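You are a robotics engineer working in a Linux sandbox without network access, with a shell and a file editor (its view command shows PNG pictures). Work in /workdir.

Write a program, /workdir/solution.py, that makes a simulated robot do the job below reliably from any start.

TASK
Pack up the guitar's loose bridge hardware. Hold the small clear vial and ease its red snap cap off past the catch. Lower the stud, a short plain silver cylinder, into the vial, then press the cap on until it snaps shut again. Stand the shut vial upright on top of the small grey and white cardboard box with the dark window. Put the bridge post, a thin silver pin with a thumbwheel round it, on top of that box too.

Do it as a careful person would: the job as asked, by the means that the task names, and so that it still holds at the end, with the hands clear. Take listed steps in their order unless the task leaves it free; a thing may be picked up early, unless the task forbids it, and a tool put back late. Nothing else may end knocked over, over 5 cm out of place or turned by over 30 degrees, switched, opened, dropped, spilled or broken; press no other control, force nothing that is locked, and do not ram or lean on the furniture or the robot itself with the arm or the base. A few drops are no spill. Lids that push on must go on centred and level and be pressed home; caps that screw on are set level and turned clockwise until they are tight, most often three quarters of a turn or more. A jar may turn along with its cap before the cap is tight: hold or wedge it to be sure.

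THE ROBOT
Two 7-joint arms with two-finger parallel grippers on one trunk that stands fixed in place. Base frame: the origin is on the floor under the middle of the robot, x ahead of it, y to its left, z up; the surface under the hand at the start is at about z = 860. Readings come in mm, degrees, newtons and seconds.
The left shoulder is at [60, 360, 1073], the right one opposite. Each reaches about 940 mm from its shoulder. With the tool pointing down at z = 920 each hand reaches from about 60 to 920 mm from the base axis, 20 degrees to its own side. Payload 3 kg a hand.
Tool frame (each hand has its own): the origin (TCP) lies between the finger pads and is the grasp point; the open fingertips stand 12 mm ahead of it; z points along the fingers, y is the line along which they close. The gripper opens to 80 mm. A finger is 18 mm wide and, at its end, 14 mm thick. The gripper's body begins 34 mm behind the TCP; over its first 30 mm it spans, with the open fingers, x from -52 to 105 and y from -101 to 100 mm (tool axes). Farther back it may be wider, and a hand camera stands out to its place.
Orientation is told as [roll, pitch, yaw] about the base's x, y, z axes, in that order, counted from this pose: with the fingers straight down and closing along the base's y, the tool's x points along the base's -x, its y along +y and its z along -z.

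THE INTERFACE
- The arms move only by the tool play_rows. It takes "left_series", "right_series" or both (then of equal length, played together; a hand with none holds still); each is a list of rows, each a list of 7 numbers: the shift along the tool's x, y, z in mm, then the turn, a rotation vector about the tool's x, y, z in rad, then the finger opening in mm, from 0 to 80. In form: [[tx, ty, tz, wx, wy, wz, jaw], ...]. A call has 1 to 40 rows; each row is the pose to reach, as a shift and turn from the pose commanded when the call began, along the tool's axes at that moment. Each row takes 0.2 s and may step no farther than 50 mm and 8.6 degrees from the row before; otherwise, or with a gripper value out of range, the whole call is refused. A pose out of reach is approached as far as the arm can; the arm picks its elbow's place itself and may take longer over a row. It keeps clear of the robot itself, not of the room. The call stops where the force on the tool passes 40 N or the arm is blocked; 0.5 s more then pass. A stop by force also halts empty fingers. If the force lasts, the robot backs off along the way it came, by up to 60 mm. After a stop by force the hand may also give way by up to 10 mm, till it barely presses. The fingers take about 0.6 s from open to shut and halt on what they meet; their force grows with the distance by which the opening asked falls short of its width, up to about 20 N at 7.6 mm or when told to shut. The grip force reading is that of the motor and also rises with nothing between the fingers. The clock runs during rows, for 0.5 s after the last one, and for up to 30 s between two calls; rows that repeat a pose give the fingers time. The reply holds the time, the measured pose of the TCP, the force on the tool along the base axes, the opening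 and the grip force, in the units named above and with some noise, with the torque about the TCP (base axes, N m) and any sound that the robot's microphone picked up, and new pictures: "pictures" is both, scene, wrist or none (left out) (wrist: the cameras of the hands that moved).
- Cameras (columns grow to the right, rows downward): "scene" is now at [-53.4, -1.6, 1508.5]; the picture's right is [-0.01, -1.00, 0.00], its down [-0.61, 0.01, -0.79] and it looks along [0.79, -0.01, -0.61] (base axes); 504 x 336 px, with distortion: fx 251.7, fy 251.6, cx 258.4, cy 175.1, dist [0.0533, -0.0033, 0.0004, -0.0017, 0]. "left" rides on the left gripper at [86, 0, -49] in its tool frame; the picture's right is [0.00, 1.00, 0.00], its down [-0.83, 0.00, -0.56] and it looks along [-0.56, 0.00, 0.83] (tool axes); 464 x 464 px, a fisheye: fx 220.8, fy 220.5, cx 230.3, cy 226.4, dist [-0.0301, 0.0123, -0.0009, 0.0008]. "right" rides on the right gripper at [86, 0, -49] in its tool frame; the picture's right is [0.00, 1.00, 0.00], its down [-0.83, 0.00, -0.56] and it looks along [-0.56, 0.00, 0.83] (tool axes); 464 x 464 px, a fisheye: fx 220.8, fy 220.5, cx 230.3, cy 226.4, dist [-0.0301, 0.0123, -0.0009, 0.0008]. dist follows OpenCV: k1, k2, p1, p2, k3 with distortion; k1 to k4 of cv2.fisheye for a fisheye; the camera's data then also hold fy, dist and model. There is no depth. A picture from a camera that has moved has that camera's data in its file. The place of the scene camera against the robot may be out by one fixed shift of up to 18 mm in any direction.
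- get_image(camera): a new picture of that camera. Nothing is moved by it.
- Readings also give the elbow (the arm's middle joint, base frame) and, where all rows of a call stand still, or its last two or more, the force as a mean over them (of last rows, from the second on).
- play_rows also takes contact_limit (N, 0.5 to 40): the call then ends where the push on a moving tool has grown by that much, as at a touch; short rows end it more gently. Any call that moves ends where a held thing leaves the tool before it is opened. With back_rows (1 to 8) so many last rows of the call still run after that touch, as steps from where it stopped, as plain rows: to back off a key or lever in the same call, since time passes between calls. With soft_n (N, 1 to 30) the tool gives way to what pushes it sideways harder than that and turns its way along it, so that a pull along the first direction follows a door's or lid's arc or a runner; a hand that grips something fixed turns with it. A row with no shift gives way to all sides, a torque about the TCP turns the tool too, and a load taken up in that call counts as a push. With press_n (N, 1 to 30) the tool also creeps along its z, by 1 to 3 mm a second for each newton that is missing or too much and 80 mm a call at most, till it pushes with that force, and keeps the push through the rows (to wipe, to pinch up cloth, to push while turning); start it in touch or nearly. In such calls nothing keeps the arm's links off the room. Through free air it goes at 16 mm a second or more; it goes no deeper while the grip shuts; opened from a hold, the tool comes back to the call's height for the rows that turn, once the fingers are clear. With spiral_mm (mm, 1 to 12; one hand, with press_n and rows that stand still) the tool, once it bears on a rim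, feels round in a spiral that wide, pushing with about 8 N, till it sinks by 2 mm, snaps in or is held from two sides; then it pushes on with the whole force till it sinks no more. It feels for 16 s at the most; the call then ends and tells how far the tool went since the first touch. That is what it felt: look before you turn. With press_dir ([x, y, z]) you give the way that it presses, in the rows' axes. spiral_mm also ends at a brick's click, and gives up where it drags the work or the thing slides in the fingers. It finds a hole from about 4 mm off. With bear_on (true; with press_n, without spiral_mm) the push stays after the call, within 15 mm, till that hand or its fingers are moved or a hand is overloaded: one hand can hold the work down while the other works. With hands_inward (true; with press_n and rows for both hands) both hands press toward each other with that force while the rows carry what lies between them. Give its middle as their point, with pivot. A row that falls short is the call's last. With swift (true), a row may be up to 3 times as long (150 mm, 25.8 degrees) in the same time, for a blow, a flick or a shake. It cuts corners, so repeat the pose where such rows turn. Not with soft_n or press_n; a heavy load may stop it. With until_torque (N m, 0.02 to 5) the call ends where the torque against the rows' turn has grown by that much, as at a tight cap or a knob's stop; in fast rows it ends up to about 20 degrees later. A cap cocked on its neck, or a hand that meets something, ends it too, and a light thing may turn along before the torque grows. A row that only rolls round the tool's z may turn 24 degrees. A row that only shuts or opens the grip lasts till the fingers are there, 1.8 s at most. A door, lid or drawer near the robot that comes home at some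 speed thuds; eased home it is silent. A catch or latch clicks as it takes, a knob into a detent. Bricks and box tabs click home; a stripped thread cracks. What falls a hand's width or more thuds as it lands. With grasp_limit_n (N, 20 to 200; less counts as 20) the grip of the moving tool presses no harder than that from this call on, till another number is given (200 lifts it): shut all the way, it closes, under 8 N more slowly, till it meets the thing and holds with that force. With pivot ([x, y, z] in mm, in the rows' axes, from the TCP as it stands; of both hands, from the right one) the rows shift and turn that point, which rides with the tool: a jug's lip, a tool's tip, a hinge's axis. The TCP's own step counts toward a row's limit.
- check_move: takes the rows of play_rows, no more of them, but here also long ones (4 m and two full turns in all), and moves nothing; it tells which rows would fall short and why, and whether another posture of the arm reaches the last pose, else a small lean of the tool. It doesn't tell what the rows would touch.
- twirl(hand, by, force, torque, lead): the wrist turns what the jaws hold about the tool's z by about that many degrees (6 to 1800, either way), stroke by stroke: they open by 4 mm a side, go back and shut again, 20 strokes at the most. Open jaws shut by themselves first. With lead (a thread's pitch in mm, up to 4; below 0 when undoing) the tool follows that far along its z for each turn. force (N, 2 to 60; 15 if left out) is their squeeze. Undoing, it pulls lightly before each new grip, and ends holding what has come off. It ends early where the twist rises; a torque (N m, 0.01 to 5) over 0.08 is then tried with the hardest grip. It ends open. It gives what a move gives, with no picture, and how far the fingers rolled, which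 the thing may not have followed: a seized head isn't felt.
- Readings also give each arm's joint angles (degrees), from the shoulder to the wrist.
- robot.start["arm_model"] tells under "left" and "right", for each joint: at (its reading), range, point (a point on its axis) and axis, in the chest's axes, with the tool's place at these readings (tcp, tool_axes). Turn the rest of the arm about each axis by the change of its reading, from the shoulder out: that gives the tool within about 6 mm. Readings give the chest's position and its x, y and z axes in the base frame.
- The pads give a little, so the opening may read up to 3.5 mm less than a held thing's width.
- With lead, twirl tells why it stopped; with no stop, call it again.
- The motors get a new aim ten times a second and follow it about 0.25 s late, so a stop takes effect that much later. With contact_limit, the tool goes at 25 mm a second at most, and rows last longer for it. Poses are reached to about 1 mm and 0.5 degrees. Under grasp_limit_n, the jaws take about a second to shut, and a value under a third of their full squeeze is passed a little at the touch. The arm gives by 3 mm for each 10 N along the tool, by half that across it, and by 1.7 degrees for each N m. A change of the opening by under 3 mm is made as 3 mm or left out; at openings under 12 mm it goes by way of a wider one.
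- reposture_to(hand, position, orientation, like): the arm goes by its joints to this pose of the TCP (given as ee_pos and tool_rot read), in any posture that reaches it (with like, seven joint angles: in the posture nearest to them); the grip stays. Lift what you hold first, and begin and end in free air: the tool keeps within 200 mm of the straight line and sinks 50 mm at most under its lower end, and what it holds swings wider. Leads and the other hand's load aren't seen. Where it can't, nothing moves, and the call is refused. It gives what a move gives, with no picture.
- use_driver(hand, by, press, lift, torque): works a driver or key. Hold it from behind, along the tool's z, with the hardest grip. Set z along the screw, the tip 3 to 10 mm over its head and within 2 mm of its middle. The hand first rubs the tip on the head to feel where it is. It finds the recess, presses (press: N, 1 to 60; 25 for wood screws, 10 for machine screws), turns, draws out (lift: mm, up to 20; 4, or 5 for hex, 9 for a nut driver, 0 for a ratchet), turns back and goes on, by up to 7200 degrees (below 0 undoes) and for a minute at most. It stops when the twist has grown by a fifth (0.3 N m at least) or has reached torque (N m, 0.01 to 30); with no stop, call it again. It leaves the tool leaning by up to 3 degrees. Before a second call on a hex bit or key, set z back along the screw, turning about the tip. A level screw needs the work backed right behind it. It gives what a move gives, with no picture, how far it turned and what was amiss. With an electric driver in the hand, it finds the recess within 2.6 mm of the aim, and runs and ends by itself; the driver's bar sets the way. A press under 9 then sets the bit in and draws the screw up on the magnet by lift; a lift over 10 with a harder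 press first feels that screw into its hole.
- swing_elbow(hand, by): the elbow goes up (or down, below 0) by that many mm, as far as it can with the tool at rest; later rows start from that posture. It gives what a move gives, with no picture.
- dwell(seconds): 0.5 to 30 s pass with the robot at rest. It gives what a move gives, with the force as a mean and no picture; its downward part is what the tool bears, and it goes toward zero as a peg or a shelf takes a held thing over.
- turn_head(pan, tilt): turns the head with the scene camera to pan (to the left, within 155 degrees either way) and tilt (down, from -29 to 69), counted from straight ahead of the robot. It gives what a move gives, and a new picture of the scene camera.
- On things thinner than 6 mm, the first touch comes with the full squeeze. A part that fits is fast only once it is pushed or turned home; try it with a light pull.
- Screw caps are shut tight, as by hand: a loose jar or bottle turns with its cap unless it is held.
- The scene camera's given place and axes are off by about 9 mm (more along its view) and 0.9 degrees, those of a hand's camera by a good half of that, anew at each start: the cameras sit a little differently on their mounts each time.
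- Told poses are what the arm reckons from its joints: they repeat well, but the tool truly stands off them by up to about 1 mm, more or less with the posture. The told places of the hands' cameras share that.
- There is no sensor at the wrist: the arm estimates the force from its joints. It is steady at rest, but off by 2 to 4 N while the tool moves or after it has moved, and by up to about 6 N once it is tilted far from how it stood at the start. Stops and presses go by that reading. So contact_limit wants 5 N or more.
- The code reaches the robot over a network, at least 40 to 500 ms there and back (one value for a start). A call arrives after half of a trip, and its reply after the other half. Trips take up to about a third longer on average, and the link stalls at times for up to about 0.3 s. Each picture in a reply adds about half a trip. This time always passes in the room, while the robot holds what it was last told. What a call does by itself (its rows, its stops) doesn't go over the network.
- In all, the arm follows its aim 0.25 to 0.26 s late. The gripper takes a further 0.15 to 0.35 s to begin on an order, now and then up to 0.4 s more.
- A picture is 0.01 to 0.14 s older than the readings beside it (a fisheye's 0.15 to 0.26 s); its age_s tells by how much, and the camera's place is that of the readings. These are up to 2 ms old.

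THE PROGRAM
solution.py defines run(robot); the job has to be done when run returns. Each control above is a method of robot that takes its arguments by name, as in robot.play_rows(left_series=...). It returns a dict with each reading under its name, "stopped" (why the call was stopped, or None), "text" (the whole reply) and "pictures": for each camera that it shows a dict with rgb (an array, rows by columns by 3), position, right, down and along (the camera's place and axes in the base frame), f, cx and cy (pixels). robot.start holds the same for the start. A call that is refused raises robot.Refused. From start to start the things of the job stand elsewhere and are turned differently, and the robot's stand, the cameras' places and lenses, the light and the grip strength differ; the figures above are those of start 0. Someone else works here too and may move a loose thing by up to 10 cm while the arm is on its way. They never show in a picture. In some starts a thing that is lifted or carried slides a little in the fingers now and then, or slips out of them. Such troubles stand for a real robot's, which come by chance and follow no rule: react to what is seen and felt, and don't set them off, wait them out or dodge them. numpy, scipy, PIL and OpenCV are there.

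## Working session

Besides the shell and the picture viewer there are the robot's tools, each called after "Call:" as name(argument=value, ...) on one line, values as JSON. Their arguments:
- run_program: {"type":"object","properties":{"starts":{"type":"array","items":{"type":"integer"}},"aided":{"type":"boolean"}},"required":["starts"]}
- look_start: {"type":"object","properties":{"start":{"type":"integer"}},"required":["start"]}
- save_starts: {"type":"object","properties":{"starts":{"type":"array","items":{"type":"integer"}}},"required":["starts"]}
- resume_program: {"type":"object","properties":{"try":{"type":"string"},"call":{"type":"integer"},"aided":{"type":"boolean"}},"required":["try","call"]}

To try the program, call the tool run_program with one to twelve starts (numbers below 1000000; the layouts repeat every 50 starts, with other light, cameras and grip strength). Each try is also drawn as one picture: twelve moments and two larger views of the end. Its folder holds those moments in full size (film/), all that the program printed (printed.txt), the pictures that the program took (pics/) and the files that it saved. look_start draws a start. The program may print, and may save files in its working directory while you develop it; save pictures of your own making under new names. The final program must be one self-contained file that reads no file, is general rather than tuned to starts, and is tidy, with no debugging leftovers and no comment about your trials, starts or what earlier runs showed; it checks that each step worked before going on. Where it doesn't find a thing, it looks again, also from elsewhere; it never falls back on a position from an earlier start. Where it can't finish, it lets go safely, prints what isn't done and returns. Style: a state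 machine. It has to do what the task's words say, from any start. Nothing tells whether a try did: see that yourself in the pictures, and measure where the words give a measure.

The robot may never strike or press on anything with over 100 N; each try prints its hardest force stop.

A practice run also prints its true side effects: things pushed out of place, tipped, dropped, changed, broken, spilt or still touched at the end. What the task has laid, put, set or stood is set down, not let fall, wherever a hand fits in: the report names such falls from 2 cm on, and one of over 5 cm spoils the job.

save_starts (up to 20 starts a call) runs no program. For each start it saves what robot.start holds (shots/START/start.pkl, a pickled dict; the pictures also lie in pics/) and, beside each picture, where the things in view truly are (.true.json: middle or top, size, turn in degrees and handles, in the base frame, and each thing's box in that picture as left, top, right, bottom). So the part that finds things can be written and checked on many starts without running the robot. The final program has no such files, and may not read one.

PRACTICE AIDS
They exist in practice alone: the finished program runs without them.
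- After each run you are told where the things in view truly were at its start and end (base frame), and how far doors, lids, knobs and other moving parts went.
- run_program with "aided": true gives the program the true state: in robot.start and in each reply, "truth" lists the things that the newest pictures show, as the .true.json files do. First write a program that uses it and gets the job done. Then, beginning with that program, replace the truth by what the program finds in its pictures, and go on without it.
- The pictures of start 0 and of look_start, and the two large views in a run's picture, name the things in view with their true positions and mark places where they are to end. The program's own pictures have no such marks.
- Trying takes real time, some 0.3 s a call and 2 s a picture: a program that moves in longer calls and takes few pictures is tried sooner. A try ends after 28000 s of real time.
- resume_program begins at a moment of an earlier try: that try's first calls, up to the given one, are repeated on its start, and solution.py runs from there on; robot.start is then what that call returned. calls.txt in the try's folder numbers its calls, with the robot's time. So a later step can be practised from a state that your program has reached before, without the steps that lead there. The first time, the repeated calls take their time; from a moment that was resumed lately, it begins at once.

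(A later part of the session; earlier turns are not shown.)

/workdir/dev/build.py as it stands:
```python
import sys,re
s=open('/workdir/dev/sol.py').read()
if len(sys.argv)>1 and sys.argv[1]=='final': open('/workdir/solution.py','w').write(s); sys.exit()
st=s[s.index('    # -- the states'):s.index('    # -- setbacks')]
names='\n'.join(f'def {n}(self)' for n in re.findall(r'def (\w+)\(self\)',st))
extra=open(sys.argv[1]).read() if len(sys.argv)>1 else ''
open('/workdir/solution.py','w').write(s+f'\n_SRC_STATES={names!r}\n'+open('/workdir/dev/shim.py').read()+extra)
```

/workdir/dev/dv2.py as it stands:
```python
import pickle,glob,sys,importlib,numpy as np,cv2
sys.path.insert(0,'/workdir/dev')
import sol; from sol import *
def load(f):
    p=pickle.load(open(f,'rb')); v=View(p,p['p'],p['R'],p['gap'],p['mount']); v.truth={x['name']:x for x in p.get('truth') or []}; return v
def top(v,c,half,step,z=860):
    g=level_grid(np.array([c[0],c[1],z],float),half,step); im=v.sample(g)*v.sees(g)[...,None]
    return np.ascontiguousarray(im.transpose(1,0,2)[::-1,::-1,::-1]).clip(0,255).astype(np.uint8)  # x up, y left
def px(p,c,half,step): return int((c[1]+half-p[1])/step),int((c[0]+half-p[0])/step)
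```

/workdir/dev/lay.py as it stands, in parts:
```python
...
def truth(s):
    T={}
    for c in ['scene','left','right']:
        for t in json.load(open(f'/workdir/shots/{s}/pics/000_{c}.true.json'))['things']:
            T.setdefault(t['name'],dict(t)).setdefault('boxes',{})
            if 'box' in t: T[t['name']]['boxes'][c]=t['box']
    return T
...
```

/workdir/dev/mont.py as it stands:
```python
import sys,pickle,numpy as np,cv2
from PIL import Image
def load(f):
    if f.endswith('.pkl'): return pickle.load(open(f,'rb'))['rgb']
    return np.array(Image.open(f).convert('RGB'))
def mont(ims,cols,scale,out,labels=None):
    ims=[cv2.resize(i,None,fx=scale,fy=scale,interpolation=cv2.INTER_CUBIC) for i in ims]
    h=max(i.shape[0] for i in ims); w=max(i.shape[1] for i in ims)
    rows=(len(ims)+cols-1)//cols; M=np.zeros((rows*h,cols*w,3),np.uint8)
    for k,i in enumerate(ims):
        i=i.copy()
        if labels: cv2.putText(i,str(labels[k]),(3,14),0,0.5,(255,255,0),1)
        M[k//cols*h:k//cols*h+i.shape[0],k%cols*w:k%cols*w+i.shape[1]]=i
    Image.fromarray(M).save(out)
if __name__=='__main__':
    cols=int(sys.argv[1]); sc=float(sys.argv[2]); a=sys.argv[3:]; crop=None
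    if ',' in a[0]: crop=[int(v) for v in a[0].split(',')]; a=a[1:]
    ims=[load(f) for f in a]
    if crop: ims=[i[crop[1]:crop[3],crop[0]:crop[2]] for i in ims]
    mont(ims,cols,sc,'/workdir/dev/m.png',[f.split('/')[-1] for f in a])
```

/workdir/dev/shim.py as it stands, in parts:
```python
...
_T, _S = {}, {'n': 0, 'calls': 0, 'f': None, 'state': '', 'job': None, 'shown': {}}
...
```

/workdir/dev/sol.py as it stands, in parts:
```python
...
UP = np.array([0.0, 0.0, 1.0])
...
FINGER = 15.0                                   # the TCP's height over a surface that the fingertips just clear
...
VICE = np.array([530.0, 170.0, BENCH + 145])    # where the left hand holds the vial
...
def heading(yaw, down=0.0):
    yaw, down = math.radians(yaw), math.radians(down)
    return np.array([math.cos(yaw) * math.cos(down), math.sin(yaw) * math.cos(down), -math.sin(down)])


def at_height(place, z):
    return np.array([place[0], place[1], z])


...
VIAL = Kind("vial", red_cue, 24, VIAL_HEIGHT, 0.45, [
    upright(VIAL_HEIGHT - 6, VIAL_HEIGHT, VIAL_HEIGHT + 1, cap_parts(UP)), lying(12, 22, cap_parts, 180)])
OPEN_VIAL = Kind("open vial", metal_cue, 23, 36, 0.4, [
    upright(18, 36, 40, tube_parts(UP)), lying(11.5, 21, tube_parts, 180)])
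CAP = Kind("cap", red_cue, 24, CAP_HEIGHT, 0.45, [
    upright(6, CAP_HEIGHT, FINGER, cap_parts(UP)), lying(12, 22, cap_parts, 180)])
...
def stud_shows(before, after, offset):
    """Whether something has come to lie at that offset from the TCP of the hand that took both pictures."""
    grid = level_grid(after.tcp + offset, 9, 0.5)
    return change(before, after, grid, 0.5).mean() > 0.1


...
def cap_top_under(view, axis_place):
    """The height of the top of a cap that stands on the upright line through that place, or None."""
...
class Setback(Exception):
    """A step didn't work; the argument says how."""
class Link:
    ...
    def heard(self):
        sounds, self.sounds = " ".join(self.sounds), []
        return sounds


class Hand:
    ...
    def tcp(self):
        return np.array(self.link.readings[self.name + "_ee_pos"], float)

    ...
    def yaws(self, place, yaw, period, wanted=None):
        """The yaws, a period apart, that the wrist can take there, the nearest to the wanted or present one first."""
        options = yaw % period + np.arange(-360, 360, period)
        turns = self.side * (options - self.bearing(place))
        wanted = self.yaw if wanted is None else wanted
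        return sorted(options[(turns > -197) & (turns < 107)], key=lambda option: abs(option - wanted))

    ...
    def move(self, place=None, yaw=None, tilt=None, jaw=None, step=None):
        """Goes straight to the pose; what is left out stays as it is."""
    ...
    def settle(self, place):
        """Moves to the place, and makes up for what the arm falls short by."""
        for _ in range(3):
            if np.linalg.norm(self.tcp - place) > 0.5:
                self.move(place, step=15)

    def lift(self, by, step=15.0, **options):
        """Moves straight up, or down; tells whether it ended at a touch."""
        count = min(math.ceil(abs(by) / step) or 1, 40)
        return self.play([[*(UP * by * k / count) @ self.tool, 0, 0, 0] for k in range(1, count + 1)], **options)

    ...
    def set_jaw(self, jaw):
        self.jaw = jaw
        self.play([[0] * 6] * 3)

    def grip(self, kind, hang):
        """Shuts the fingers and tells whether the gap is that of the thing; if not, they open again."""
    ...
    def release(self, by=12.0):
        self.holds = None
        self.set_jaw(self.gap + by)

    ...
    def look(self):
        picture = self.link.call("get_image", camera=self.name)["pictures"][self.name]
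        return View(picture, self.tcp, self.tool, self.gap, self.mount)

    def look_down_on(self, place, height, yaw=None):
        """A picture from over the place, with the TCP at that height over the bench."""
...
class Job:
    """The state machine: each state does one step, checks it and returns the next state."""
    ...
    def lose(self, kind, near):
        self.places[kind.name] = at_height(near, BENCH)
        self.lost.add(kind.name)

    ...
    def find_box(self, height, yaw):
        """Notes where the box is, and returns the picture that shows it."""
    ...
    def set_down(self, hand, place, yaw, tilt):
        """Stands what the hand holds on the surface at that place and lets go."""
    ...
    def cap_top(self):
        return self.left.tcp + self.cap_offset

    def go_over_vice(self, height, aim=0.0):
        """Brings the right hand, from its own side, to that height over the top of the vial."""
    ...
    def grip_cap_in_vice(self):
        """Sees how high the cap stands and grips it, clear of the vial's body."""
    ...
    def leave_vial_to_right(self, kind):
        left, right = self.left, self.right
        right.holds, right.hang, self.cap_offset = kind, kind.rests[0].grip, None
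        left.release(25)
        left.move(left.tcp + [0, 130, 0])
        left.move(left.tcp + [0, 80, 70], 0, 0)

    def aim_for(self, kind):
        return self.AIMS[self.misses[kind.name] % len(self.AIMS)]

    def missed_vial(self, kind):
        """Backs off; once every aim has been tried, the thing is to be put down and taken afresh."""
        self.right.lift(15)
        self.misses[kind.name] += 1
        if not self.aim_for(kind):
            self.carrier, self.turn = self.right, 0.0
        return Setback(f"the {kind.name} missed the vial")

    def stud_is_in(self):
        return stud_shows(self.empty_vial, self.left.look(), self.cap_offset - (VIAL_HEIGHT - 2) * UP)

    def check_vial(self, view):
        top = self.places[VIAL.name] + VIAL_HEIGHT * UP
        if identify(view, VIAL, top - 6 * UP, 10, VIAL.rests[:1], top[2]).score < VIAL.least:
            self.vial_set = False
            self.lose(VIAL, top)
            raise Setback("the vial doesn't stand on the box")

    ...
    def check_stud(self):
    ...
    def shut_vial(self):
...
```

Call:
run_program(starts=[1,3], aided=true)

```text
start 1: the program ran to its end; ended at 614 s after 355 calls; force stops 0; side effects: none; picture: runs/015_start1/film.png
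truly, at the start (base frame, mm): fret wire vial middle [550.0, 150.0, 878.0], turned -90.0 degrees; tailpiece stud middle [847.0, -160.0, 868.0], turned -90.0 degrees; bridge box middle [798.0, -212.0, 876.0], turned -68.0 degrees; bridge post middle [432.0, 259.0, 867.0], turned 150.0 degrees; red vial cap middle [550.0, 150.0, 902.0], turned -90.0 degrees; unfinished guitar body middle [598.0, -290.0, 899.0], turned -95.0 degrees; green pencil middle [659.0, -417.0, 925.0], turned 121.0 degrees; body routing template middle [521.0, -188.0, 868.0], turned -90.0 degrees; drill chuck key middle [782.0, -300.0, 869.0], turned -180.0 degrees; caliper slider middle [734.0, 61.0, 867.0], slid to -0.0 (shut 0.0, open 110.0); small yellow screwdriver middle [793.0, -316.0, 866.0], turned 43.0 degrees; box flap middle [773.0, -153.0, 877.0], turned to -0.0 degrees (shut 0.0, open 150.0); amber screwdriver middle [814.0, -320.0, 868.0], turned 53.0 degrees; maple headstock veneer middle [745.0, 430.0, 861.0], turned -93.0 degrees; cavity cover template middle [695.0, 0.0, 862.0], turned -90.0 degrees; vernier caliper middle [712.0, 8.0, 866.0], turned -106.0 degrees
truly, at the end (base frame, mm): fret wire vial middle [481.0, 94.0, 878.0], turned -103.0 degrees; tailpiece stud middle [481.0, 94.0, 871.0], turned -127.0 degrees; bridge box middle [798.0, -212.0, 876.0], turned -68.0 degrees; bridge post middle [432.0, 259.0, 867.0], turned 150.0 degrees; red vial cap middle [565.0, 44.0, 866.0], turned -179.0 degrees; cavity cover template middle [695.0, 0.0, 862.0], turned -90.0 degrees; vernier caliper middle [712.0, 8.0, 866.0], turned -106.0 degrees; caliper slider middle [734.0, 61.0, 867.0], slid to -0.0 (shut 0.0, open 110.0); body routing template middle [521.0,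 -188.0, 868.0], turned -90.0 degrees; test box toggle switch middle [753.0, -80.0, 908.0], turned to 32.0 degrees (shut 32.0, open -32.0); bench lamp switch middle [398.0, 107.0, 610.0], turned to 28.0 degrees (shut -28.0, open 28.0); test box level knob middle [802.0, -28.0, 903.0], turned to 0.0 degrees (shut 0.0, open 270.0); ceiling spotlight switch middle [398.0, 143.0, 610.0], turned to 28.0 degrees (shut -28.0, open 28.0); pickup test box middle [789.0, -53.0, 880.0], turned -122.0 degrees; box flap middle [773.0, -153.0, 877.0], turned to -0.0 degrees (shut 0.0, open 150.0); slotted rosewood fingerboard middle [725.0, 800.0, 863.0], turned -89.0 degrees
truly, parts that move: caliper slider slides from 0 (shut) to 110 (open) mm: -0 at the start, -0 to -0 on the way, -0 at the end; box flap turns from 0 (shut) to 150 (open) degrees: -0 at the start, -0 to -0 on the way, -0 at the end; middle bench drawer slides from 0 (shut) to 340 (open) mm: 0 at the start, 0 to 0 on the way, 0 at the end; test box level knob turns from 0 (shut) to 270 (open) degrees: 0 at the start, 0 to 0 on the way, 0 at the end; ceiling spotlight switch turns from -28 (shut) to 28 (open) degrees: 28 at the start, 28 to 28 on the way, 28 at the end; bench lamp switch turns from -28 (shut) to 28 (open) degrees: 28 at the start, 28 to 28 on the way, 28 at the end; test box toggle switch turns from 32 (shut) to -32 (open) degrees: 32 at the start, 32 to 32 on the way, 32 at the end; notebook cover turns from 0 (shut) to 175 (open) degrees: -0 at the start, -0 to -0 on the way, -0 at the end
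check_stud: the stud isn't in the vial
bring_round: the fingers didn't get round the stud
bring_round: the fingers didn't get round the stud
bring_round: the fingers didn't get round the stud
bring_round: the fingers didn't get round the stud
bring_round: the fingers didn't get round the stud
bring_round: the fingers didn't get round the stud
bring_round: the fingers didn't get round the stud
bring_round: the fingers didn't get round the stud
bring_round: the fingers didn't get round the stud
bring_round: the fingers didn't get round the stud
Not done: put the stud in, shut the vial, stand the vial on the box, put the post on the box

start 3: the program ran to its end; ended at 372 s after 212 calls; force stops 0; side effects: fret vial/cap is still touched; picture: runs/015_start3/film.png
truly, at the start (base frame, mm): fret wire vial middle [500.0, 100.0, 878.0], turned -90.0 degrees; tailpiece stud middle [797.0, -210.0, 868.0], turned -90.0 degrees; bridge box middle [748.0, -262.0, 876.0], turned -68.0 degrees; bridge post middle [409.0, 160.0, 867.0], turned 121.0 degrees; red vial cap middle [500.0, 100.0, 902.0], turned -90.0 degrees; unfinished guitar body middle [548.0, -340.0, 899.0], turned -95.0 degrees; body routing template middle [471.0, -238.0, 868.0], turned -90.0 degrees; green pencil middle [609.0, -467.0, 925.0], turned 121.0 degrees; maple headstock veneer middle [695.0, 380.0, 861.0], turned -93.0 degrees; caliper slider middle [684.0, 11.0, 867.0], slid to -0.0 (shut 0.0, open 110.0); black humbucker pickup middle [820.0, 220.0, 869.0], turned -69.0 degrees; box flap middle [723.0, -203.0, 877.0], turned to -0.0 degrees (shut 0.0, open 150.0); drill chuck key middle [732.0, -350.0, 869.0], turned -180.0 degrees; vernier caliper middle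 [662.0, -42.0, 866.0], turned -106.0 degrees; small yellow screwdriver middle [743.0, -366.0, 866.0], turned 43.0 degrees; glue brush middle [800.0, 421.0, 867.0], turned -77.0 degrees
truly, at the end (base frame, mm): fret wire vial middle [499.0, 219.0, 872.0], turned -65.0 degrees; tailpiece stud middle [523.0, 226.0, 868.0], turned -57.0 degrees; bridge box middle [748.0, -262.0, 876.0], turned -68.0 degrees; bridge post middle [409.0, 160.0, 867.0], turned 121.0 degrees; red vial cap middle [480.0, 90.0, 891.0], turned -104.0 degrees; cavity cover template middle [645.0, -50.0, 862.0], turned -90.0 degrees; caliper slider middle [684.0, 11.0, 867.0], slid to -0.0 (shut 0.0, open 110.0); vernier caliper middle [662.0, -42.0, 866.0], turned -106.0 degrees; test box toggle switch middle [703.0, -130.0, 908.0], turned to 32.0 degrees (shut 32.0, open -32.0); test box level knob middle [752.0, -78.0, 903.0], turned to 0.0 degrees (shut 0.0, open 270.0); pickup test box middle [739.0, -103.0, 880.0], turned -122.0 degrees; body routing template middle [471.0, -238.0, 868.0], turned -90.0 degrees; slotted rosewood fingerboard middle [675.0, 750.0, 863.0], turned -89.0 degrees; middle bench drawer middle [553.0, 400.0, 731.0], slid to 0.0 (shut 0.0, open 340.0); maple headstock veneer middle [695.0, 380.0, 861.0], turned -93.0 degrees; black humbucker pickup middle [820.0, 220.0, 869.0], turned -69.0 degrees
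truly, parts that move: caliper slider slides from 0 (shut) to 110 (open) mm: -0 at the start, -0 to -0 on the way, -0 at the end; box flap turns from 0 (shut) to 150 (open) degrees: -0 at the start, -0 to -0 on the way, -0 at the end; middle bench drawer slides from 0 (shut) to 340 (open) mm: 0 at the start, 0 to 0 on the way, 0 at the end; test box level knob turns from 0 (shut) to 270 (open) degrees: 0 at the start, 0 to 0 on the way, 0 at the end; test box toggle switch turns from 32 (shut) to -32 (open) degrees: 32 at the start, 32 to 32 on the way, 32 at the end
stand_vial: nothing bears the vial
stand_vial: nothing bears the vial
stand_vial: nothing bears the vial
stand_vial: nothing bears the vial
stand_vial: nothing bears the vial
stand_vial: nothing bears the vial
stand_vial: nothing bears the vial
stand_vial: nothing bears the vial
stand_vial: nothing bears the vial
stand_vial: nothing bears the vial
stand_vial: nothing bears the vial
give_up: nothing bears the vial
Not done: stand the vial on the box, put the post on the box
```

```bash
cd /workdir; awk '/STATE shut_vial/{p=1} p' runs/015_start3/log.txt | cut -c1-200 | head -48; ls runs/015_start?/*insert* runs/015_start?/*check_stud*; python3 dev/mont.py 4 0.7 runs/015_start1/*insert*.pkl runs/015_start1/*check_stud.pkl runs/015_start3/*insert*.pkl runs/015_start3/*check_stud.pkl
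```

```text
STATE shut_vial
    #101 t149 r n7 [480.9  30.4 949.5] [-0.1 -0.2 90.2] F [ 1.1 -0.2 -0.1] gap 23.0 J7 -42.7  
    #102 t152 r n11 [ 571.8   44.4 1054.2] [ 0.  -0.1 89.8] F [ 2.5 -0.9 -1.6] gap 23.0 J7 -47.0  
    #103 t155 r n11 [ 530.6  169.4 1053.8] [ 0.  -0.1 89.8] F [-1.4  0.4 -1.4] gap 23.0 J7 -35.3  
    #104 t156 r n2 [ 530.6  170.4 1053.6] [ 0.  -0.1 89.8] F [-0.2  0.  -0.3] gap 23.0 J7 -35.2  
    #105 t157 r n2 [ 531.7  169.3 1053.7] [ 0.  -0.1 89.8] F [ 0.7 -1.1  0.7] gap 23.0 J7 -35.3  
    #106 t158 r n2 [ 530.5  169.2 1053.8] [ 0.  -0.1 89.8] F [0.  0.2 1.5] gap 23.0 J7 -35.3  
    #107 t160 r n6 [ 530.5  169.5 1047.1] [ 0.  -0.1 89.8] F [ 1.6  0.3 -0.9] gap 23.0 J7 -35.2  
    #108 t161 r n2 [ 530.2  169.6 1045.2] [ 0.  -0.1 89.8] F [-0.1  0.9  0.3] gap 23.0 J7 -35.1  
    #109 t162 r n2 [ 530.6  169.2 1043.3] [ 0.  -0.1 89.8] F [0.8 0.1 0.7] gap 23.0 J7 -35.1  
    #110 t163 r n2 [ 530.8  169.5 1042.7] [ 0.  -0.2 89.8] F [0.1 0.  1.9] gap 23.0 J7 -35.1  
    #111 t164 r n2 [ 531.   169.8 1042.3] [-0.1 -0.2 89.8] F [ 0.9 -1.2  4.1] gap 23.0 J7 -35.1  
    #112 t165 r n2 [ 531.1  170.  1041.5] [-0.1 -0.3 89.8] F [-0.5 -2.   7.1] gap 23.0 J7 -35.1  
    #113 t166 r n2 [ 531.2  169.7 1040.7] [-0.1 -0.3 89.8] F [-1.4 -2.5  9.2] gap 22.9 J7 -35.1  heard: snap
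    #114 t166 r n2 [ 531.1  169.6 1041.3] [-0.1 -0.2 89.8] F [-0.1 -2.2  5.8] gap 22.9 J7 -35.1  
STATE take_back
    #115 t169 r n3 [ 531.   169.2 1041.9] [ 0.  -0.1 89.8] F [0.  0.3 0.3] gap 42.8 J7 -35.2  
    #116 t170 r n2 [ 530.9  170.  1051.4] [ 0.  -0.1 89.8] F [ 0.5  1.1 -1.1] gap 42.8 J7 -35.2  
    #117 t171 r n2 [ 531.   170.  1054.5] [ 0.  -0.1 89.8] F [ 0.9  1.  -1.4] gap 42.8 J7 -35.3  
  #118 look 24_take_back right  cap([530.0, 170.0, 1033.0], 169.0, 1) vial([530.0, 169.0, 1009.0], 168.0, 1) stud([530.0, 168.0, 1002.0], 160.0, 1)
      cap_top_under 1039.5
    #119 t172 r n3 [ 531.   169.9 1054.4] [ 0.  -0.1 89.8] F [ 0.8  0.8 -1.3] gap 45.9 J7 -35.3  
    #120 t173 r n2 [ 531.9  169.3 1040.3] [ 0.  -0.1 89.8] F [ 1.4 -1.   0.2] gap 45.9 J7 -35.2  
    #121 t174 r n2 [ 530.9  170.5 1040.5] [ 0.  -0.1 89.8] F [ 0.4  1.2 -0.7] gap 45.9 J7 -35.1  
    #122 t175 r n2 [ 531.9  169.3 1040.5] [ 0.  -0.1 89.8] F [ 0.9 -0.5 -1.1] gap 45.9 J7 -35.2  
    #123 t177 r n3 [ 531.9  169.3 1040.5] [ 0.  -0.1 89.8] F [-0.7  2.1 -0.2] gap 22.9 J7 -35.2  heard: pop
    #124 t179 l n3 [ 529.6  169.7 1004.5] [-148.  -90.   58.] F [ 2.  -1.4  2. ] gap 48.1 J7 -133.6  heard: thud
    #125 t180 l n5 [ 528.8  299.4 1004.3] [-176.5  -90.    86.5] F [ 1.8 -1.9  1.2] gap 48.1 J7 -128.2  
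    #126 t185 l n20 [ 529.5  379.5 1074.5] [-0.1  0.1 -0.2] F [ 0.  -0.9  0.1] gap 48.1 J7 -2.3  
STATE stand_vial
    #127 t187 r n6 [531.5 169.4 984. ] [ 0.  -0.1 89.8] F [0.9 0.4 1.2] gap 22.9 J7 -34.4  
    #128 t191 r n19 [710.    9.9 984.4] [-0.2 -0.1 71.2] F [ 0.6  1.1 -1.3] gap 22.9 J7 -36.9  
    #129 t195 r n18 [ 791.3 -205.6  983.3] [ 0.4 -0.1 51.8] F [2.7 1.  0.9] gap 22.9 J7 -37.4  
    #130 t196 r n3 [ 790.8 -204.5 1009.6] [-0.3  0.  51.9] F [ 0.4 -0.8 -1.8] gap 22.9 J7 -37.2  
  #131 look 25_stand_vial right  cap([791.0, -204.0, 1002.0], 130.0, 1) vial([499.0, 219.0, 872.0], -65.0, 90) stud([523.0, 226.0, 868.0], -57.0, 180)
      locate_box (array([ 748.5, -264. ,  893. ]), np.float64(292.0))
    #132 t199 r n9 [ 762.9 -299.4  985. ] [ 0.   0.1 21.8] F [1.3 1.1 0.4] gap 22.9 J7 -16.1  
    #133 t201 r n7 [ 763.  -299.2  954. ] [ 0.   0.1 21.8] F [1.7 0.7 0.4] gap 22.9 J7 -16.1 cl 
    #134 t206 r n22 [ 762.8 -299.6  931.8] [ 0.   0.2 21.8] F [ 0.6  0.5 -0.2] gap 22.9 J7 -16.1 cl 
SETBACK nothing bears the vial
STATE recover
    #135 t207 r n2 [ 762.7 -299.8  957.9] [ 0.   0.1 21.8] F [-0.3  1.  -0.8] gap 22.9 J7 -16.1  
STATE stand_vial
    #136 t208 r n3 [ 762.7 -299.6  983.9] [ 0.   0.1 21.8] F [ 1.1  1.5 -1.4] gap 22.9 J7 -16.2  
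    #137 t211 r n9 [ 791.2 -208.4 1009.9] [ 0.   0.3 52.2] F [ 1.3  1.2 -0.1] gap 22.9 J7 -37.8  
  #138 look 26_stand_vial right  cap([791.0, -208.0, 1002.0], 130.0, 1)
      locate_box (array([ 748.5, -264. ,  893. ]), np.float64(292.0))
    #139 t214 r n9 [ 762.8 -299.2  983.7] [ 0.3 -0.2 22.3] F [ 0.4 -0.5 -0.5] gap 22.9 J7 -16.7  
runs/015_start1/24_insert_stud.pkl
runs/015_start1/25_check_stud.pkl
runs/015_start3/21_insert_stud.pkl
runs/015_start3/22_check_stud.pkl
```

View /workdir/dev/m.png

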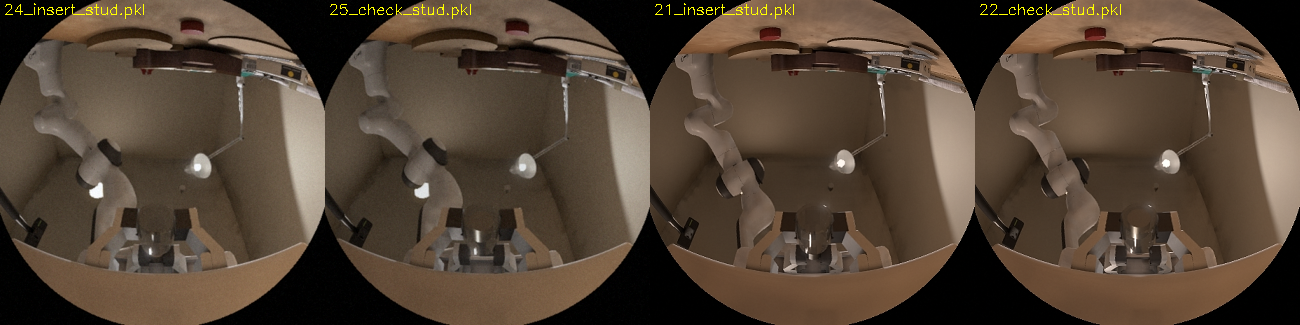

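```bash
cd /workdir; for f in runs/01[1-5]_start*/log.txt; do n=$(grep -c "heard.*pop" $f); echo -n "$f:$n "; done | sed 's/runs.//g; s/.log.txt//g'; echo; f=$(ls runs/01[12]_start9/log.txt); grep -n -B12 -A3 "heard.*pop" $f | tail -18 | cut -c1-190; for f in runs/01[45]_start*/log.txt; do echo $f; grep -A12 "STATE open_vial" $f | grep -B1 pop | cut -c1-150;  grep -A12 "STATE take_back" $f | grep -E "look|n3.*gap 2[23]" | cut -c1-150; done
```

```text
011_start0:1 011_start1:1 011_start2:1 011_start3:1 012_start1:1 012_start10:1 012_start4:1 012_start5:1 012_start6:1 012_start7:1 012_start8:1 012_start9:2 013_start0:0 014_start1:1 014_start2:1 014_start4:1 015_start1:1 015_start3:2 
57-    #44 t64 r n11 [ 570.7   45.8 1059.1] [-0.3 -0.2 90.1] F [-1.4  0.4 -0.7] gap 22.5 J7 -45.9  
--
138-  #104 look 16_take_back right  cap([531.0, 170.0, 1034.0], -90.0, 0)
139-      cap_top_under 1040.9
140-    #105 t164 r n3 [ 529.9  170.6 1055.7] [ 0.3  0.  90.4] F [ 0.7 -1.7 -1.2] gap 45.5 J7 -38.5  
141-    #106 t165 r n3 [ 529.6  170.7 1038.3] [-0.2  0.  90.3] F [ 1.5  0.  -0.1] gap 45.5 J7 -38.2  
142-    #107 t166 r n2 [ 529.7  170.7 1037.3] [-0.2  0.  90.3] F [ 0.5 -0.8  0.6] gap 45.5 J7 -38.2  
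143-    #108 t168 r n2 [ 530.4  171.2 1037.7] [ 0.3 -0.1 90.4] F [ 0.6  1.  -1. ] gap 45.5 J7 -38.4  
144-    #109 t169 r n3 [ 530.2  171.2 1037.8] [ 0.3  0.  90. ] F [ 0.5  0.9 -1.3] gap 23.0 J7 -38.1  
145-    #110 t171 l n3 [ 531.2  170.3 1006.5] [-105.9  -90.    16.2] F [-2.5  0.  -1.7] gap 47.8 J7 -128.5  
146-    #111 t173 l n5 [ 530.9  300.5 1006.7] [-61.6 -90.  -28.1] F [-0.1 -1.3  0. ] gap 47.8 J7 -123.5  
147-    #112 t177 l n20 [ 532.1  380.2 1076.1] [ 0.   0.1 -0.1] F [-2.2 -0.5 -0.6] gap 47.8 J7 -1.7  
148-STATE stand_vial
149-    #113 t179 r n5 [530.1 170.5 984.2] [-0.2 -0.1 90.5] F [1.  0.7 0.6] gap 23.0 J7 -37.9  
150:    #114 t188 r n38 [ 680.8 -314.5  983.5] [  -0.2   -0.3 -175.7] F [ 0.   0.8 -0.4] gap 22.8 J7 -176.8  heard: pop
151-    #115 t189 r n5 [ 680.  -313.3 1030.1] [   0.2    0.  -175.7] F [ 0.1 -0.2 -0.1] gap 22.5 J7 -177.1  
152-  #116 look 17_stand_vial right  cap([680.0, -314.0, 1023.0], 4.0, 0) vial([553.0, 143.0, 878.0], -59.0, 0) stud([554.0, 144.0, 871.0], 159.0, 0)
153-      locate_box (array([ 749., -309.,  893.]), np.float64(293.0))
runs/014_start1/log.txt
    #75 t121 r n3 [ 531.   169.7 1040.1] [ 0.2 -0.1 90.1] F [-0.2 -0.6  0. ] gap 22.6 J7 -22.4  
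    #76 t124 r n11 [ 531.5  169.8 1056.6] [ 0.2 -0.1 90.1] F [ 0.1 -1.  -1.7] gap 22.6 J7 -23.0  heard: pop
  #133 look 26_take_back right  cap([531.0, 171.0, 1032.0], 90.0, 0)
    #138 t216 r n3 [ 531.4  170.2 1039.6] [-0.3  0.3 90. ] F [-2.  -1.7 -0.5] gap 22.6 J7 -20.1  
runs/014_start2/log.txt
    #56 t72 r n2 [ 527.9  170.1 1041.1] [-0.2 -0.3 89.9] F [ 0.1 -0.5  1.6] gap 45.4 J7 -35.4  
    #57 t74 r n3 [ 528.9  170.2 1041. ] [-0.1 -0.2 89.9] F [-0.5 -0.3  0.8] gap 22.4 J7 -35.5  heard: pop
  #211 look 43_take_back right  cap([529.0, 172.0, 1033.0], -91.0, 0)
    #214 t312 r n3 [ 528.8  171.  1040.9] [ 0.1  0.3 89.8] F [0.6 0.9 1.8] gap 22.4 J7 -41.5  stops so far: 1, the hardest at 40 N
runs/014_start4/log.txt
    #103 t153 r n3 [ 529.7  170.1 1041.4] [ 0.3  0.2 90.1] F [0.4 1.3 1. ] gap 22.4 J7 -30.5  
    #104 t156 r n11 [ 529.3  170.6 1057.9] [ 0.3  0.2 90.1] F [-0.4 -0.2 -0.6] gap 22.4 J7 -30.8  heard: pop
runs/015_start1/log.txt
    #76 t121 r n3 [ 530.2  171.1 1040.7] [ 0.3  0.1 89.6] F [ 0.1 -1.4 -0.5] gap 23.4 J7 -21.2  
    #77 t124 r n11 [ 530.1  170.9 1056.6] [ 0.3  0.1 89.6] F [ 0.4 -0.5 -0.9] gap 23.4 J7 -21.7  heard: pop
runs/015_start3/log.txt
    #53 t70 r n3 [ 531.3  170.  1040.3] [-0.2  0.1 89.7] F [1.  1.  0.3] gap 22.9 J7 -34.7  
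    #54 t73 r n11 [ 531.3  169.6 1056.1] [-0.2  0.1 89.7] F [ 0.1  1.4 -0.7] gap 22.9 J7 -34.9  heard: pop
  #118 look 24_take_back right  cap([530.0, 170.0, 1033.0], 169.0, 1) vial([530.0, 169.0, 1009.0], 168.0, 1) stud([530.0, 168.0, 1002.0], 160.0, 1)
    #123 t177 r n3 [ 531.9  169.3 1040.5] [ 0.  -0.1 89.8] F [-0.7  2.1 -0.2] gap 22.9 J7 -35.2  heard: pop
```

```bash
cd /workdir; python3 dev/mont.py 4 3 180,270,285,400 runs/015_start1/*insert*.pkl runs/015_start1/*check_stud.pkl runs/015_start3/*insert*.pkl runs/015_start3/*check_stud.pkl
```

```text
(no output)
```

View /workdir/dev/m.png

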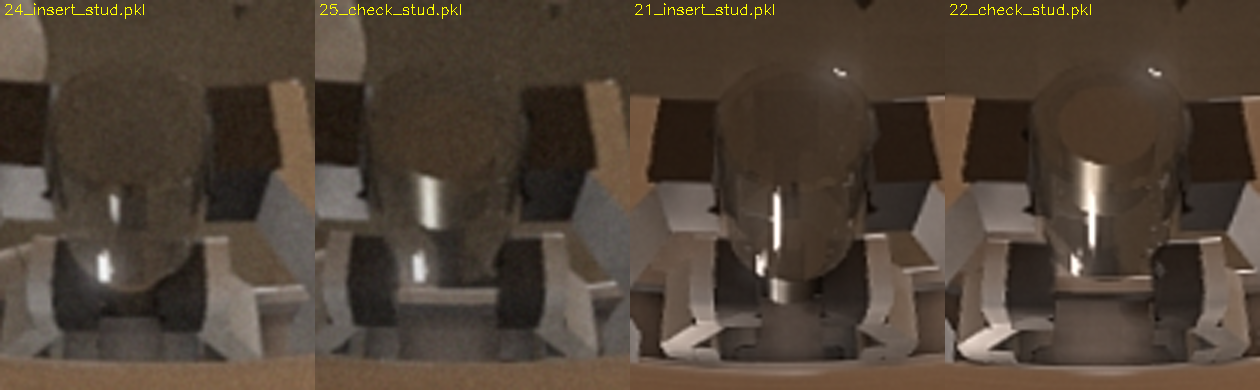

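```bash
cd /workdir/dev; cat > ed.py <<'EOF'
class Ed:
    def __init__(s,f='/workdir/dev/sol.py'): s.f=f; s.s=open(f).read()
    def rep(s,a,b,n=1):
        assert s.s.count(a)==n,(a,s.s.count(a)); s.s=s.s.replace(a,b)
    def between(s,a,b,new):
        assert s.s.count(a)==1,(a,s.s.count(a))
        i=s.s.index(a); j=s.s.index(b,i+1); s.s=s.s[:i]+new+s.s[j:]
    def __enter__(s): return s
    def __exit__(s,t,*a):
        if t is None: compile(s.s,'sol','exec'); open(s.f,'w').write(s.s)
EOF
python3 - <<'EOF'
from ed import Ed
with Ed() as e:
    e.between('    def settle(self','    def lift(self','''    def settle(self, place):
        """Moves to the place, and makes up in damped steps for what the arm misses it by."""
        for _ in range(4):
            miss = place - self.tcp
            if np.linalg.norm(miss) > 0.6:
                self.move(self.tcp + miss * (1 if np.linalg.norm(miss) > 2 else 0.6), step=15)

''')
    e.rep('''        opening = self.jaw
        self.set_jaw(0)
''','''        opening = self.jaw
        if kind.width > 20:
            self.set_jaw(kind.width - 2)
        self.set_jaw(0)
''')
    e.between('    def grip_cap_in_vice','    def leave_vial_to_right','''    def grip_cap_in_vice(self):
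        """Sees how high the cap stands and grips it, clear of the vial's body."""
        right = self.right
        if right.holds:
            right.release(20)
        self.go_over_vice(15)
        top = cap_top_under(right.look(), self.cap_top)
        if top is None:
            self.opened = True
            self.lose(CAP, VICE)
            raise Setback("the cap isn't on the vial")
        self.cap_offset[2] = min(top - self.left.tcp[2], self.cap_offset[2] + 1)
        right.set_jaw(40)
        right.settle(at_height(self.cap_top, top + 1))
        if not right.grip(CAP, FINGER):
            raise Setback("the fingers didn't get round the cap")
        self.lost.discard(CAP.name)

''')
    e.between('    def stud_is_in','    def check_vial','''    def look_into_vial(self):
        self.go_over_vice(22)
        self.right.move(self.cap_top + 55 * UP)
        self.right.move(self.cap_top + [0, 80, 55])
        view = self.right.look()
        self.right.move(self.cap_top + 55 * UP)
        return view

    def check_shut(self):
        if not self.opened and self.link.has_heard("pop"):
            raise Setback("the cap has popped off")

''')
    e.rep('''        self.empty_vial = self.left.look()
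''','')
    e.rep('''        self.empty_vial = None  # the left hand's picture of it
''','')
    e.rep('''        self.go_over_vice(22)
        self.packed = self.stud_is_in()
''','''        self.packed = stud_shows(self.look_into_vial(), self.cap_top)
''')
    e.rep('self.open_vial if kind is CAP else self.empty_vial and self.check_stud','self.open_vial if kind is CAP else self.check_stud')
    e.between('def stud_shows','def locate_box','''def stud_shows(view, cap_top):
    return True


''')
    e.between('class Link:','class Hand:','''class Link:
    """The robot's controls, with the newest readings and the sounds heard since the list was last cleared."""

    def __init__(self, robot):
        self.robot, self.readings, self.sounds = robot, dict(robot.start), []

    def call(self, control, **arguments):
        try:
            reply = getattr(self.robot, control)(**arguments)
        except self.robot.Refused as refusal:
            raise Setback(f"{control} was refused: {refusal}") from None
        self.readings.update(reply)
        self.sounds += re.findall(r"heard: (.*)", reply["text"])
        return reply

    def has_heard(self, sound):
        return any(sound in line for line in self.sounds)


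''')
    e.between('    def shut_vial','    def take_post','''    def shut_vial(self):
        right = self.right
        self.go_over_vice(14, self.aim_for(CAP))
        self.link.sounds.clear()
        free = right.push
        for step in [6] + [2] * 13:
            right.lift(-step, 1)
            if self.link.has_heard("snap") or right.push - free > 24:
                break
        right.lift(max(right.push - free, 0) * 0.45, 2)
        if not self.link.has_heard("snap"):
            raise self.missed_vial(CAP)
        self.opened = False
        self.places.pop(CAP.name, None)
        self.link.sounds.clear()
        return self.take_back

    def take_back(self):
        if not self.right.holds or not -1 < self.right.tcp[2] - self.cap_top[2] < 4:
            self.grip_cap_in_vice()
        self.check_shut()
        self.leave_vial_to_right(VIAL)
        return self.stand_vial

    def stand_vial(self):
        right = self.right
        self.check_shut()
        self.find_box(150, right.yaws(self.box[0], self.box[1] + 90, 180, 0)[0])
        self.check_shut()
        middle, way = self.box
        self.set_down(right, middle + 38 * heading(way), right.yaws(middle, way + 90, 180, 0)[0], 0)
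        self.vial_set = True
        self.check_vial(right.look_down_on(middle, 170))
        return self.resume()

''')
    e.rep('''        state = None
        for hand in (self.right, self.left):
            if hand.slipped:''','''        state = None
        if not self.opened and self.link.has_heard("pop"):
            self.note_pop()
        for hand in (self.right, self.left):
            if hand.slipped:''')
    e.rep('''    def resume(self):''','''    def note_pop(self):
        """The cap has come off unasked: it is in the right hand or has fallen, and the vial is in the vice or has."""
        right = self.right
        self.opened, self.vial_set = True, False
        self.places.pop(VIAL.name, None)
        self.lost.discard(VIAL.name)
        if right.holds:
            right.holds, right.hang = CAP, FINGER
        else:
            self.lose(CAP, right.tcp)
        if self.cap_offset is None:
            self.lose(OPEN_VIAL, right.tcp)

    def resume(self):''')
EOF
cat > x_into.py <<'EOF'

_pc = Job.park_cap
def _pc2(self):
    _S['state'] = 'empty'; self.look_into_vial(); return _pc(self)
_pc2.__name__ = 'park_cap'; Job.park_cap = _pc2
EOF
python3 build.py x_into.py
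```

```text
(no output)
```

Call:
run_program(starts=[11,12,13], aided=true)

```text
start 11: the program ran to its end; ended at 336 s after 187 calls; force stops 0; side effects: none; picture: runs/016_start11/film.png
truly, at the start (base frame, mm): fret wire vial middle [450.0, 50.0, 878.0], turned -90.0 degrees; tailpiece stud middle [747.0, -260.0, 868.0], turned -90.0 degrees; bridge box middle [698.0, -312.0, 876.0], turned -68.0 degrees; bridge post middle [542.0, 405.0, 867.0], turned 174.0 degrees; test box toggle switch middle [653.0, -180.0, 908.0], turned to 32.0 degrees (shut 32.0, open -32.0); box flap middle [673.0, -253.0, 877.0], turned to -0.0 degrees (shut 0.0, open 150.0); unfinished guitar body middle [498.0, -390.0, 899.0], turned -95.0 degrees; test box level knob middle [702.0, -128.0, 903.0], turned to 0.0 degrees (shut 0.0, open 270.0); maple headstock veneer middle [645.0, 330.0, 861.0], turned -93.0 degrees; pickup test box middle [689.0, -153.0, 880.0], turned -122.0 degrees; body routing template middle [421.0, -288.0, 868.0], turned -90.0 degrees; cavity cover template middle [595.0, -100.0, 862.0], turned -90.0 degrees; drill chuck key middle [682.0, -400.0, 869.0], turned -180.0 degrees; vernier caliper middle [612.0, -92.0, 866.0], turned -106.0 degrees; green pencil middle [559.0, -517.0, 925.0], turned 121.0 degrees; small yellow screwdriver middle [693.0, -416.0, 866.0], turned 43.0 degrees
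truly, at the end (base frame, mm): fret wire vial middle [709.0, -347.0, 911.0], turned 101.0 degrees; tailpiece stud middle [709.0, -347.0, 904.0], turned 95.0 degrees; bridge box middle [698.0, -312.0, 876.0], turned -68.0 degrees; bridge post middle [681.0, -272.0, 900.0], turned 110.0 degrees; test box toggle switch middle [653.0, -180.0, 908.0], turned to 32.0 degrees (shut 32.0, open -32.0); box flap middle [673.0, -253.0, 877.0], turned to -0.0 degrees (shut 0.0, open 150.0); test box level knob middle [702.0, -128.0, 903.0], turned to 0.0 degrees (shut 0.0, open 270.0); pickup test box middle [689.0, -153.0, 880.0], turned -122.0 degrees; red vial cap middle [709.0, -347.0, 935.0], turned 100.0 degrees; vernier caliper middle [612.0, -92.0, 866.0], turned -106.0 degrees; cavity cover template middle [595.0, -100.0, 862.0], turned -90.0 degrees; caliper slider middle [634.0, -39.0, 867.0], slid to -0.0 (shut 0.0, open 110.0); drill chuck key middle [682.0, -400.0, 869.0], turned -180.0 degrees; amber screwdriver middle [714.0, -420.0, 868.0], turned 53.0 degrees; unfinished guitar body middle [498.0, -390.0, 899.0], turned -95.0 degrees; long steel ruler middle [872.0, -364.0, 886.0], turned -107.0 degrees
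truly, parts that move: test box toggle switch turns from 32 (shut) to -32 (open) degrees: 32 at the start, 32 to 32 on the way, 32 at the end; box flap turns from 0 (shut) to 150 (open) degrees: -0 at the start, -0 to -0 on the way, -0 at the end; test box level knob turns from 0 (shut) to 270 (open) degrees: 0 at the start, 0 to 0 on the way, 0 at the end; caliper slider slides from 0 (shut) to 110 (open) mm: -0 at the start, -0 to -0 on the way, -0 at the end; middle bench drawer slides from 0 (shut) to 340 (open) mm: 0 at the start, 0 to 0 on the way, 0 at the end; notebook cover turns from 0 (shut) to 175 (open) degrees: -0 at the start, -0 to -0 on the way, -0 at the end
The job is done.

start 12: the program ran to its end; ended at 323 s after 190 calls; force stops 0; side effects: none; picture: runs/016_start12/film.png
truly, at the start (base frame, mm): fret wire vial middle [450.0, 50.0, 878.0], turned -90.0 degrees; tailpiece stud middle [747.0, -260.0, 868.0], turned -90.0 degrees; bridge box middle [698.0, -312.0, 876.0], turned -68.0 degrees; bridge post middle [467.0, 199.0, 867.0], turned -12.0 degrees; red vial cap middle [450.0, 50.0, 902.0], turned -90.0 degrees; unfinished guitar body middle [498.0, -390.0, 899.0], turned -95.0 degrees; green pencil middle [559.0, -517.0, 925.0], turned 121.0 degrees; caliper slider middle [634.0, -39.0, 867.0], slid to -0.0 (shut 0.0, open 110.0); body routing template middle [420.0, -288.0, 868.0], turned -90.0 degrees; vernier caliper middle [612.0, -92.0, 866.0], turned -106.0 degrees; cavity cover template middle [595.0, -100.0, 862.0], turned -90.0 degrees; box flap middle [673.0, -253.0, 877.0], turned to -0.0 degrees (shut 0.0, open 150.0); drill chuck key middle [682.0, -401.0, 869.0], turned -180.0 degrees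; small yellow screwdriver middle [693.0, -417.0, 866.0], turned 43.0 degrees; amber screwdriver middle [714.0, -421.0, 868.0], turned 53.0 degrees; black humbucker pickup middle [770.0, 170.0, 869.0], turned -69.0 degrees
truly, at the end (base frame, mm): fret wire vial middle [712.0, -349.0, 911.0], turned 101.0 degrees; tailpiece stud middle [712.0, -349.0, 904.0], turned 81.0 degrees; bridge box middle [698.0, -312.0, 876.0], turned -68.0 degrees; bridge post middle [683.0, -277.0, 897.0], turned 113.0 degrees; test box toggle switch middle [653.0, -180.0, 908.0], turned to 32.0 degrees (shut 32.0, open -32.0); box flap middle [673.0, -253.0, 877.0], turned to -0.0 degrees (shut 0.0, open 150.0); test box level knob middle [702.0, -128.0, 903.0], turned to 0.0 degrees (shut 0.0, open 270.0); pickup test box middle [689.0, -153.0, 880.0], turned -122.0 degrees; red vial cap middle [712.0, -349.0, 935.0], turned 86.0 degrees; vernier caliper middle [612.0, -92.0, 866.0], turned -106.0 degrees; cavity cover template middle [595.0, -100.0, 862.0], turned -90.0 degrees; caliper slider middle [634.0, -39.0, 867.0], slid to -0.0 (shut 0.0, open 110.0); drill chuck key middle [682.0, -401.0, 869.0], turned -180.0 degrees; small yellow screwdriver middle [693.0, -417.0, 866.0], turned 43.0 degrees; amber screwdriver middle [714.0, -421.0, 868.0], turned 53.0 degrees; unfinished guitar body middle [498.0, -390.0, 899.0], turned -95.0 degrees
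truly, parts that move: caliper slider slides from 0 (shut) to 110 (open) mm: -0 at the start, -0 to -0 on the way, -0 at the end; box flap turns from 0 (shut) to 150 (open) degrees: -0 at the start, -0 to -0 on the way, -0 at the end; middle bench drawer slides from 0 (shut) to 340 (open) mm: 0 at the start, 0 to 0 on the way, 0 at the end; test box toggle switch turns from 32 (shut) to -32 (open) degrees: 32 at the start, 32 to 32 on the way, 32 at the end; test box level knob turns from 0 (shut) to 270 (open) degrees: 0 at the start, 0 to 0 on the way, 0 at the end; ceiling spotlight switch turns from -28 (shut) to 28 (open) degrees: 28 at the start, 28 to 28 on the way, 28 at the end; bench lamp switch turns from -28 (shut) to 28 (open) degrees: 28 at the start, 28 to 28 on the way, 28 at the end; notebook cover turns from 0 (shut) to 175 (open) degrees: -0 at the start, -0 to -0 on the way, -0 at the end
put_post: the post slipped out of the right hand
The job is done.

start 13: the program ran to its end; ended at 315 s after 181 calls; force stops 0; side effects: none; picture: runs/016_start13/film.png
truly, at the start (base frame, mm): fret wire vial middle [450.0, 50.0, 878.0], turned -90.0 degrees; tailpiece stud middle [747.0, -260.0, 868.0], turned -90.0 degrees; bridge box middle [698.0, -312.0, 876.0], turned -68.0 degrees; bridge post middle [431.0, 99.0, 867.0], turned 94.0 degrees; unfinished guitar body middle [498.0, -390.0, 899.0], turned -95.0 degrees; green pencil middle [559.0, -517.0, 925.0], turned 121.0 degrees; red vial cap middle [450.0, 50.0, 902.0], turned -90.0 degrees; drill chuck key middle [682.0, -401.0, 869.0], turned -180.0 degrees; box flap middle [673.0, -253.0, 877.0], turned to -0.0 degrees (shut 0.0, open 150.0); small yellow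 screwdriver middle [693.0, -417.0, 866.0], turned 43.0 degrees; amber screwdriver middle [714.0, -421.0, 868.0], turned 53.0 degrees; black centre punch middle [706.0, -474.0, 865.0], turned -123.0 degrees; body routing template middle [420.0, -288.0, 868.0], turned -90.0 degrees; caliper slider middle [634.0, -39.0, 867.0], slid to -0.0 (shut 0.0, open 110.0); green set square middle [726.0, -611.0, 908.0], turned -134.0 degrees; maple headstock veneer middle [645.0, 330.0, 861.0], turned -93.0 degrees
truly, at the end (base frame, mm): fret wire vial middle [711.0, -348.0, 911.0], turned 101.0 degrees; tailpiece stud middle [712.0, -347.0, 904.0], turned 79.0 degrees; bridge box middle [698.0, -312.0, 876.0], turned -68.0 degrees; bridge post middle [688.0, -287.0, 900.0], turned -67.0 degrees; test box toggle switch middle [653.0, -180.0, 908.0], turned to 32.0 degrees (shut 32.0, open -32.0); box flap middle [673.0, -253.0, 877.0], turned to -0.0 degrees (shut 0.0, open 150.0); test box level knob middle [702.0, -128.0, 903.0], turned to 0.0 degrees (shut 0.0, open 270.0); pickup test box middle [689.0, -153.0, 880.0], turned -122.0 degrees; red vial cap middle [711.0, -348.0, 935.0], turned 93.0 degrees; vernier caliper middle [612.0, -92.0, 866.0], turned -106.0 degrees; cavity cover template middle [595.0, -100.0, 862.0], turned -90.0 degrees; caliper slider middle [634.0, -39.0, 867.0], slid to -0.0 (shut 0.0, open 110.0); drill chuck key middle [682.0, -401.0, 869.0], turned -180.0 degrees; small yellow screwdriver middle [693.0, -417.0, 866.0], turned 43.0 degrees; amber screwdriver middle [714.0, -421.0, 868.0], turned 53.0 degrees; unfinished guitar body middle [498.0, -390.0, 899.0], turned -95.0 degrees
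truly, parts that move: box flap turns from 0 (shut) to 150 (open) degrees: -0 at the start, -0 to -0 on the way, -0 at the end; caliper slider slides from 0 (shut) to 110 (open) mm: -0 at the start, -0 to -0 on the way, -0 at the end; middle bench drawer slides from 0 (shut) to 340 (open) mm: 0 at the start, 0 to 0 on the way, 0 at the end; test box toggle switch turns from 32 (shut) to -32 (open) degrees: 32 at the start, 32 to 32 on the way, 32 at the end; test box level knob turns from 0 (shut) to 270 (open) degrees: 0 at the start, 0 to 0 on the way, 0 at the end; ceiling spotlight switch turns from -28 (shut) to 28 (open) degrees: 28 at the start, 28 to 28 on the way, 28 at the end; bench lamp switch turns from -28 (shut) to 28 (open) degrees: 28 at the start, 28 to 28 on the way, 28 at the end; notebook cover turns from 0 (shut) to 175 (open) degrees: -0 at the start, -0 to -0 on the way, -0 at the end
The job is done.
```

```bash
cd /workdir/dev; grep -B2 -A14 "SETBACK" ../runs/016_start12/log.txt | grep -v "^    #.* n[0-9] .*F.*$" | cut -c1-180 | head -24; python3 - <<'EOF'
from dv2 import *
from mont import mont
ims=[];lab=[]
for d in sorted(glob.glob('/workdir/runs/016_*')):
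    for f in sorted(glob.glob(d+'/*_empty.pkl')+glob.glob(d+'/*check_stud.pkl')):
        v=load(f); c=v.truth['fret wire vial']['centre']
        ims.append(top(v,c,25,0.25,z=c[2]+0)[...,::-1].copy()); lab.append(f[-22:])
mont(ims,6,1,'m.png',lab)
EOF
```

```text
    #151 t252 r n19 [531.9 130.2 950. ] [ -0.2  -0.1 125.9] F [-0.4 -0.8  0.9] gap 0.0 J7 -60.1  stopped in row 8 (right hand): the held thing left the tool; the commanded pose is 
SETBACK the post slipped out of the right hand
STATE recover
STATE take_post
    #155 t261 r n17 [ 456.1  205.5 1010.1] [  -0.1    0.1 -125. ] F [ 0.5 -1.1 -0.3] gap 80.0 J7 -156.0  
  #156 look 29_take_post right  post([531.0, 129.0, 864.0], 133.0, 147)
  #158 look 30_take_post right 
  #160 look 31_take_post right 
  #162 look 32_take_post right 
  #164 look 33_take_post right 
```

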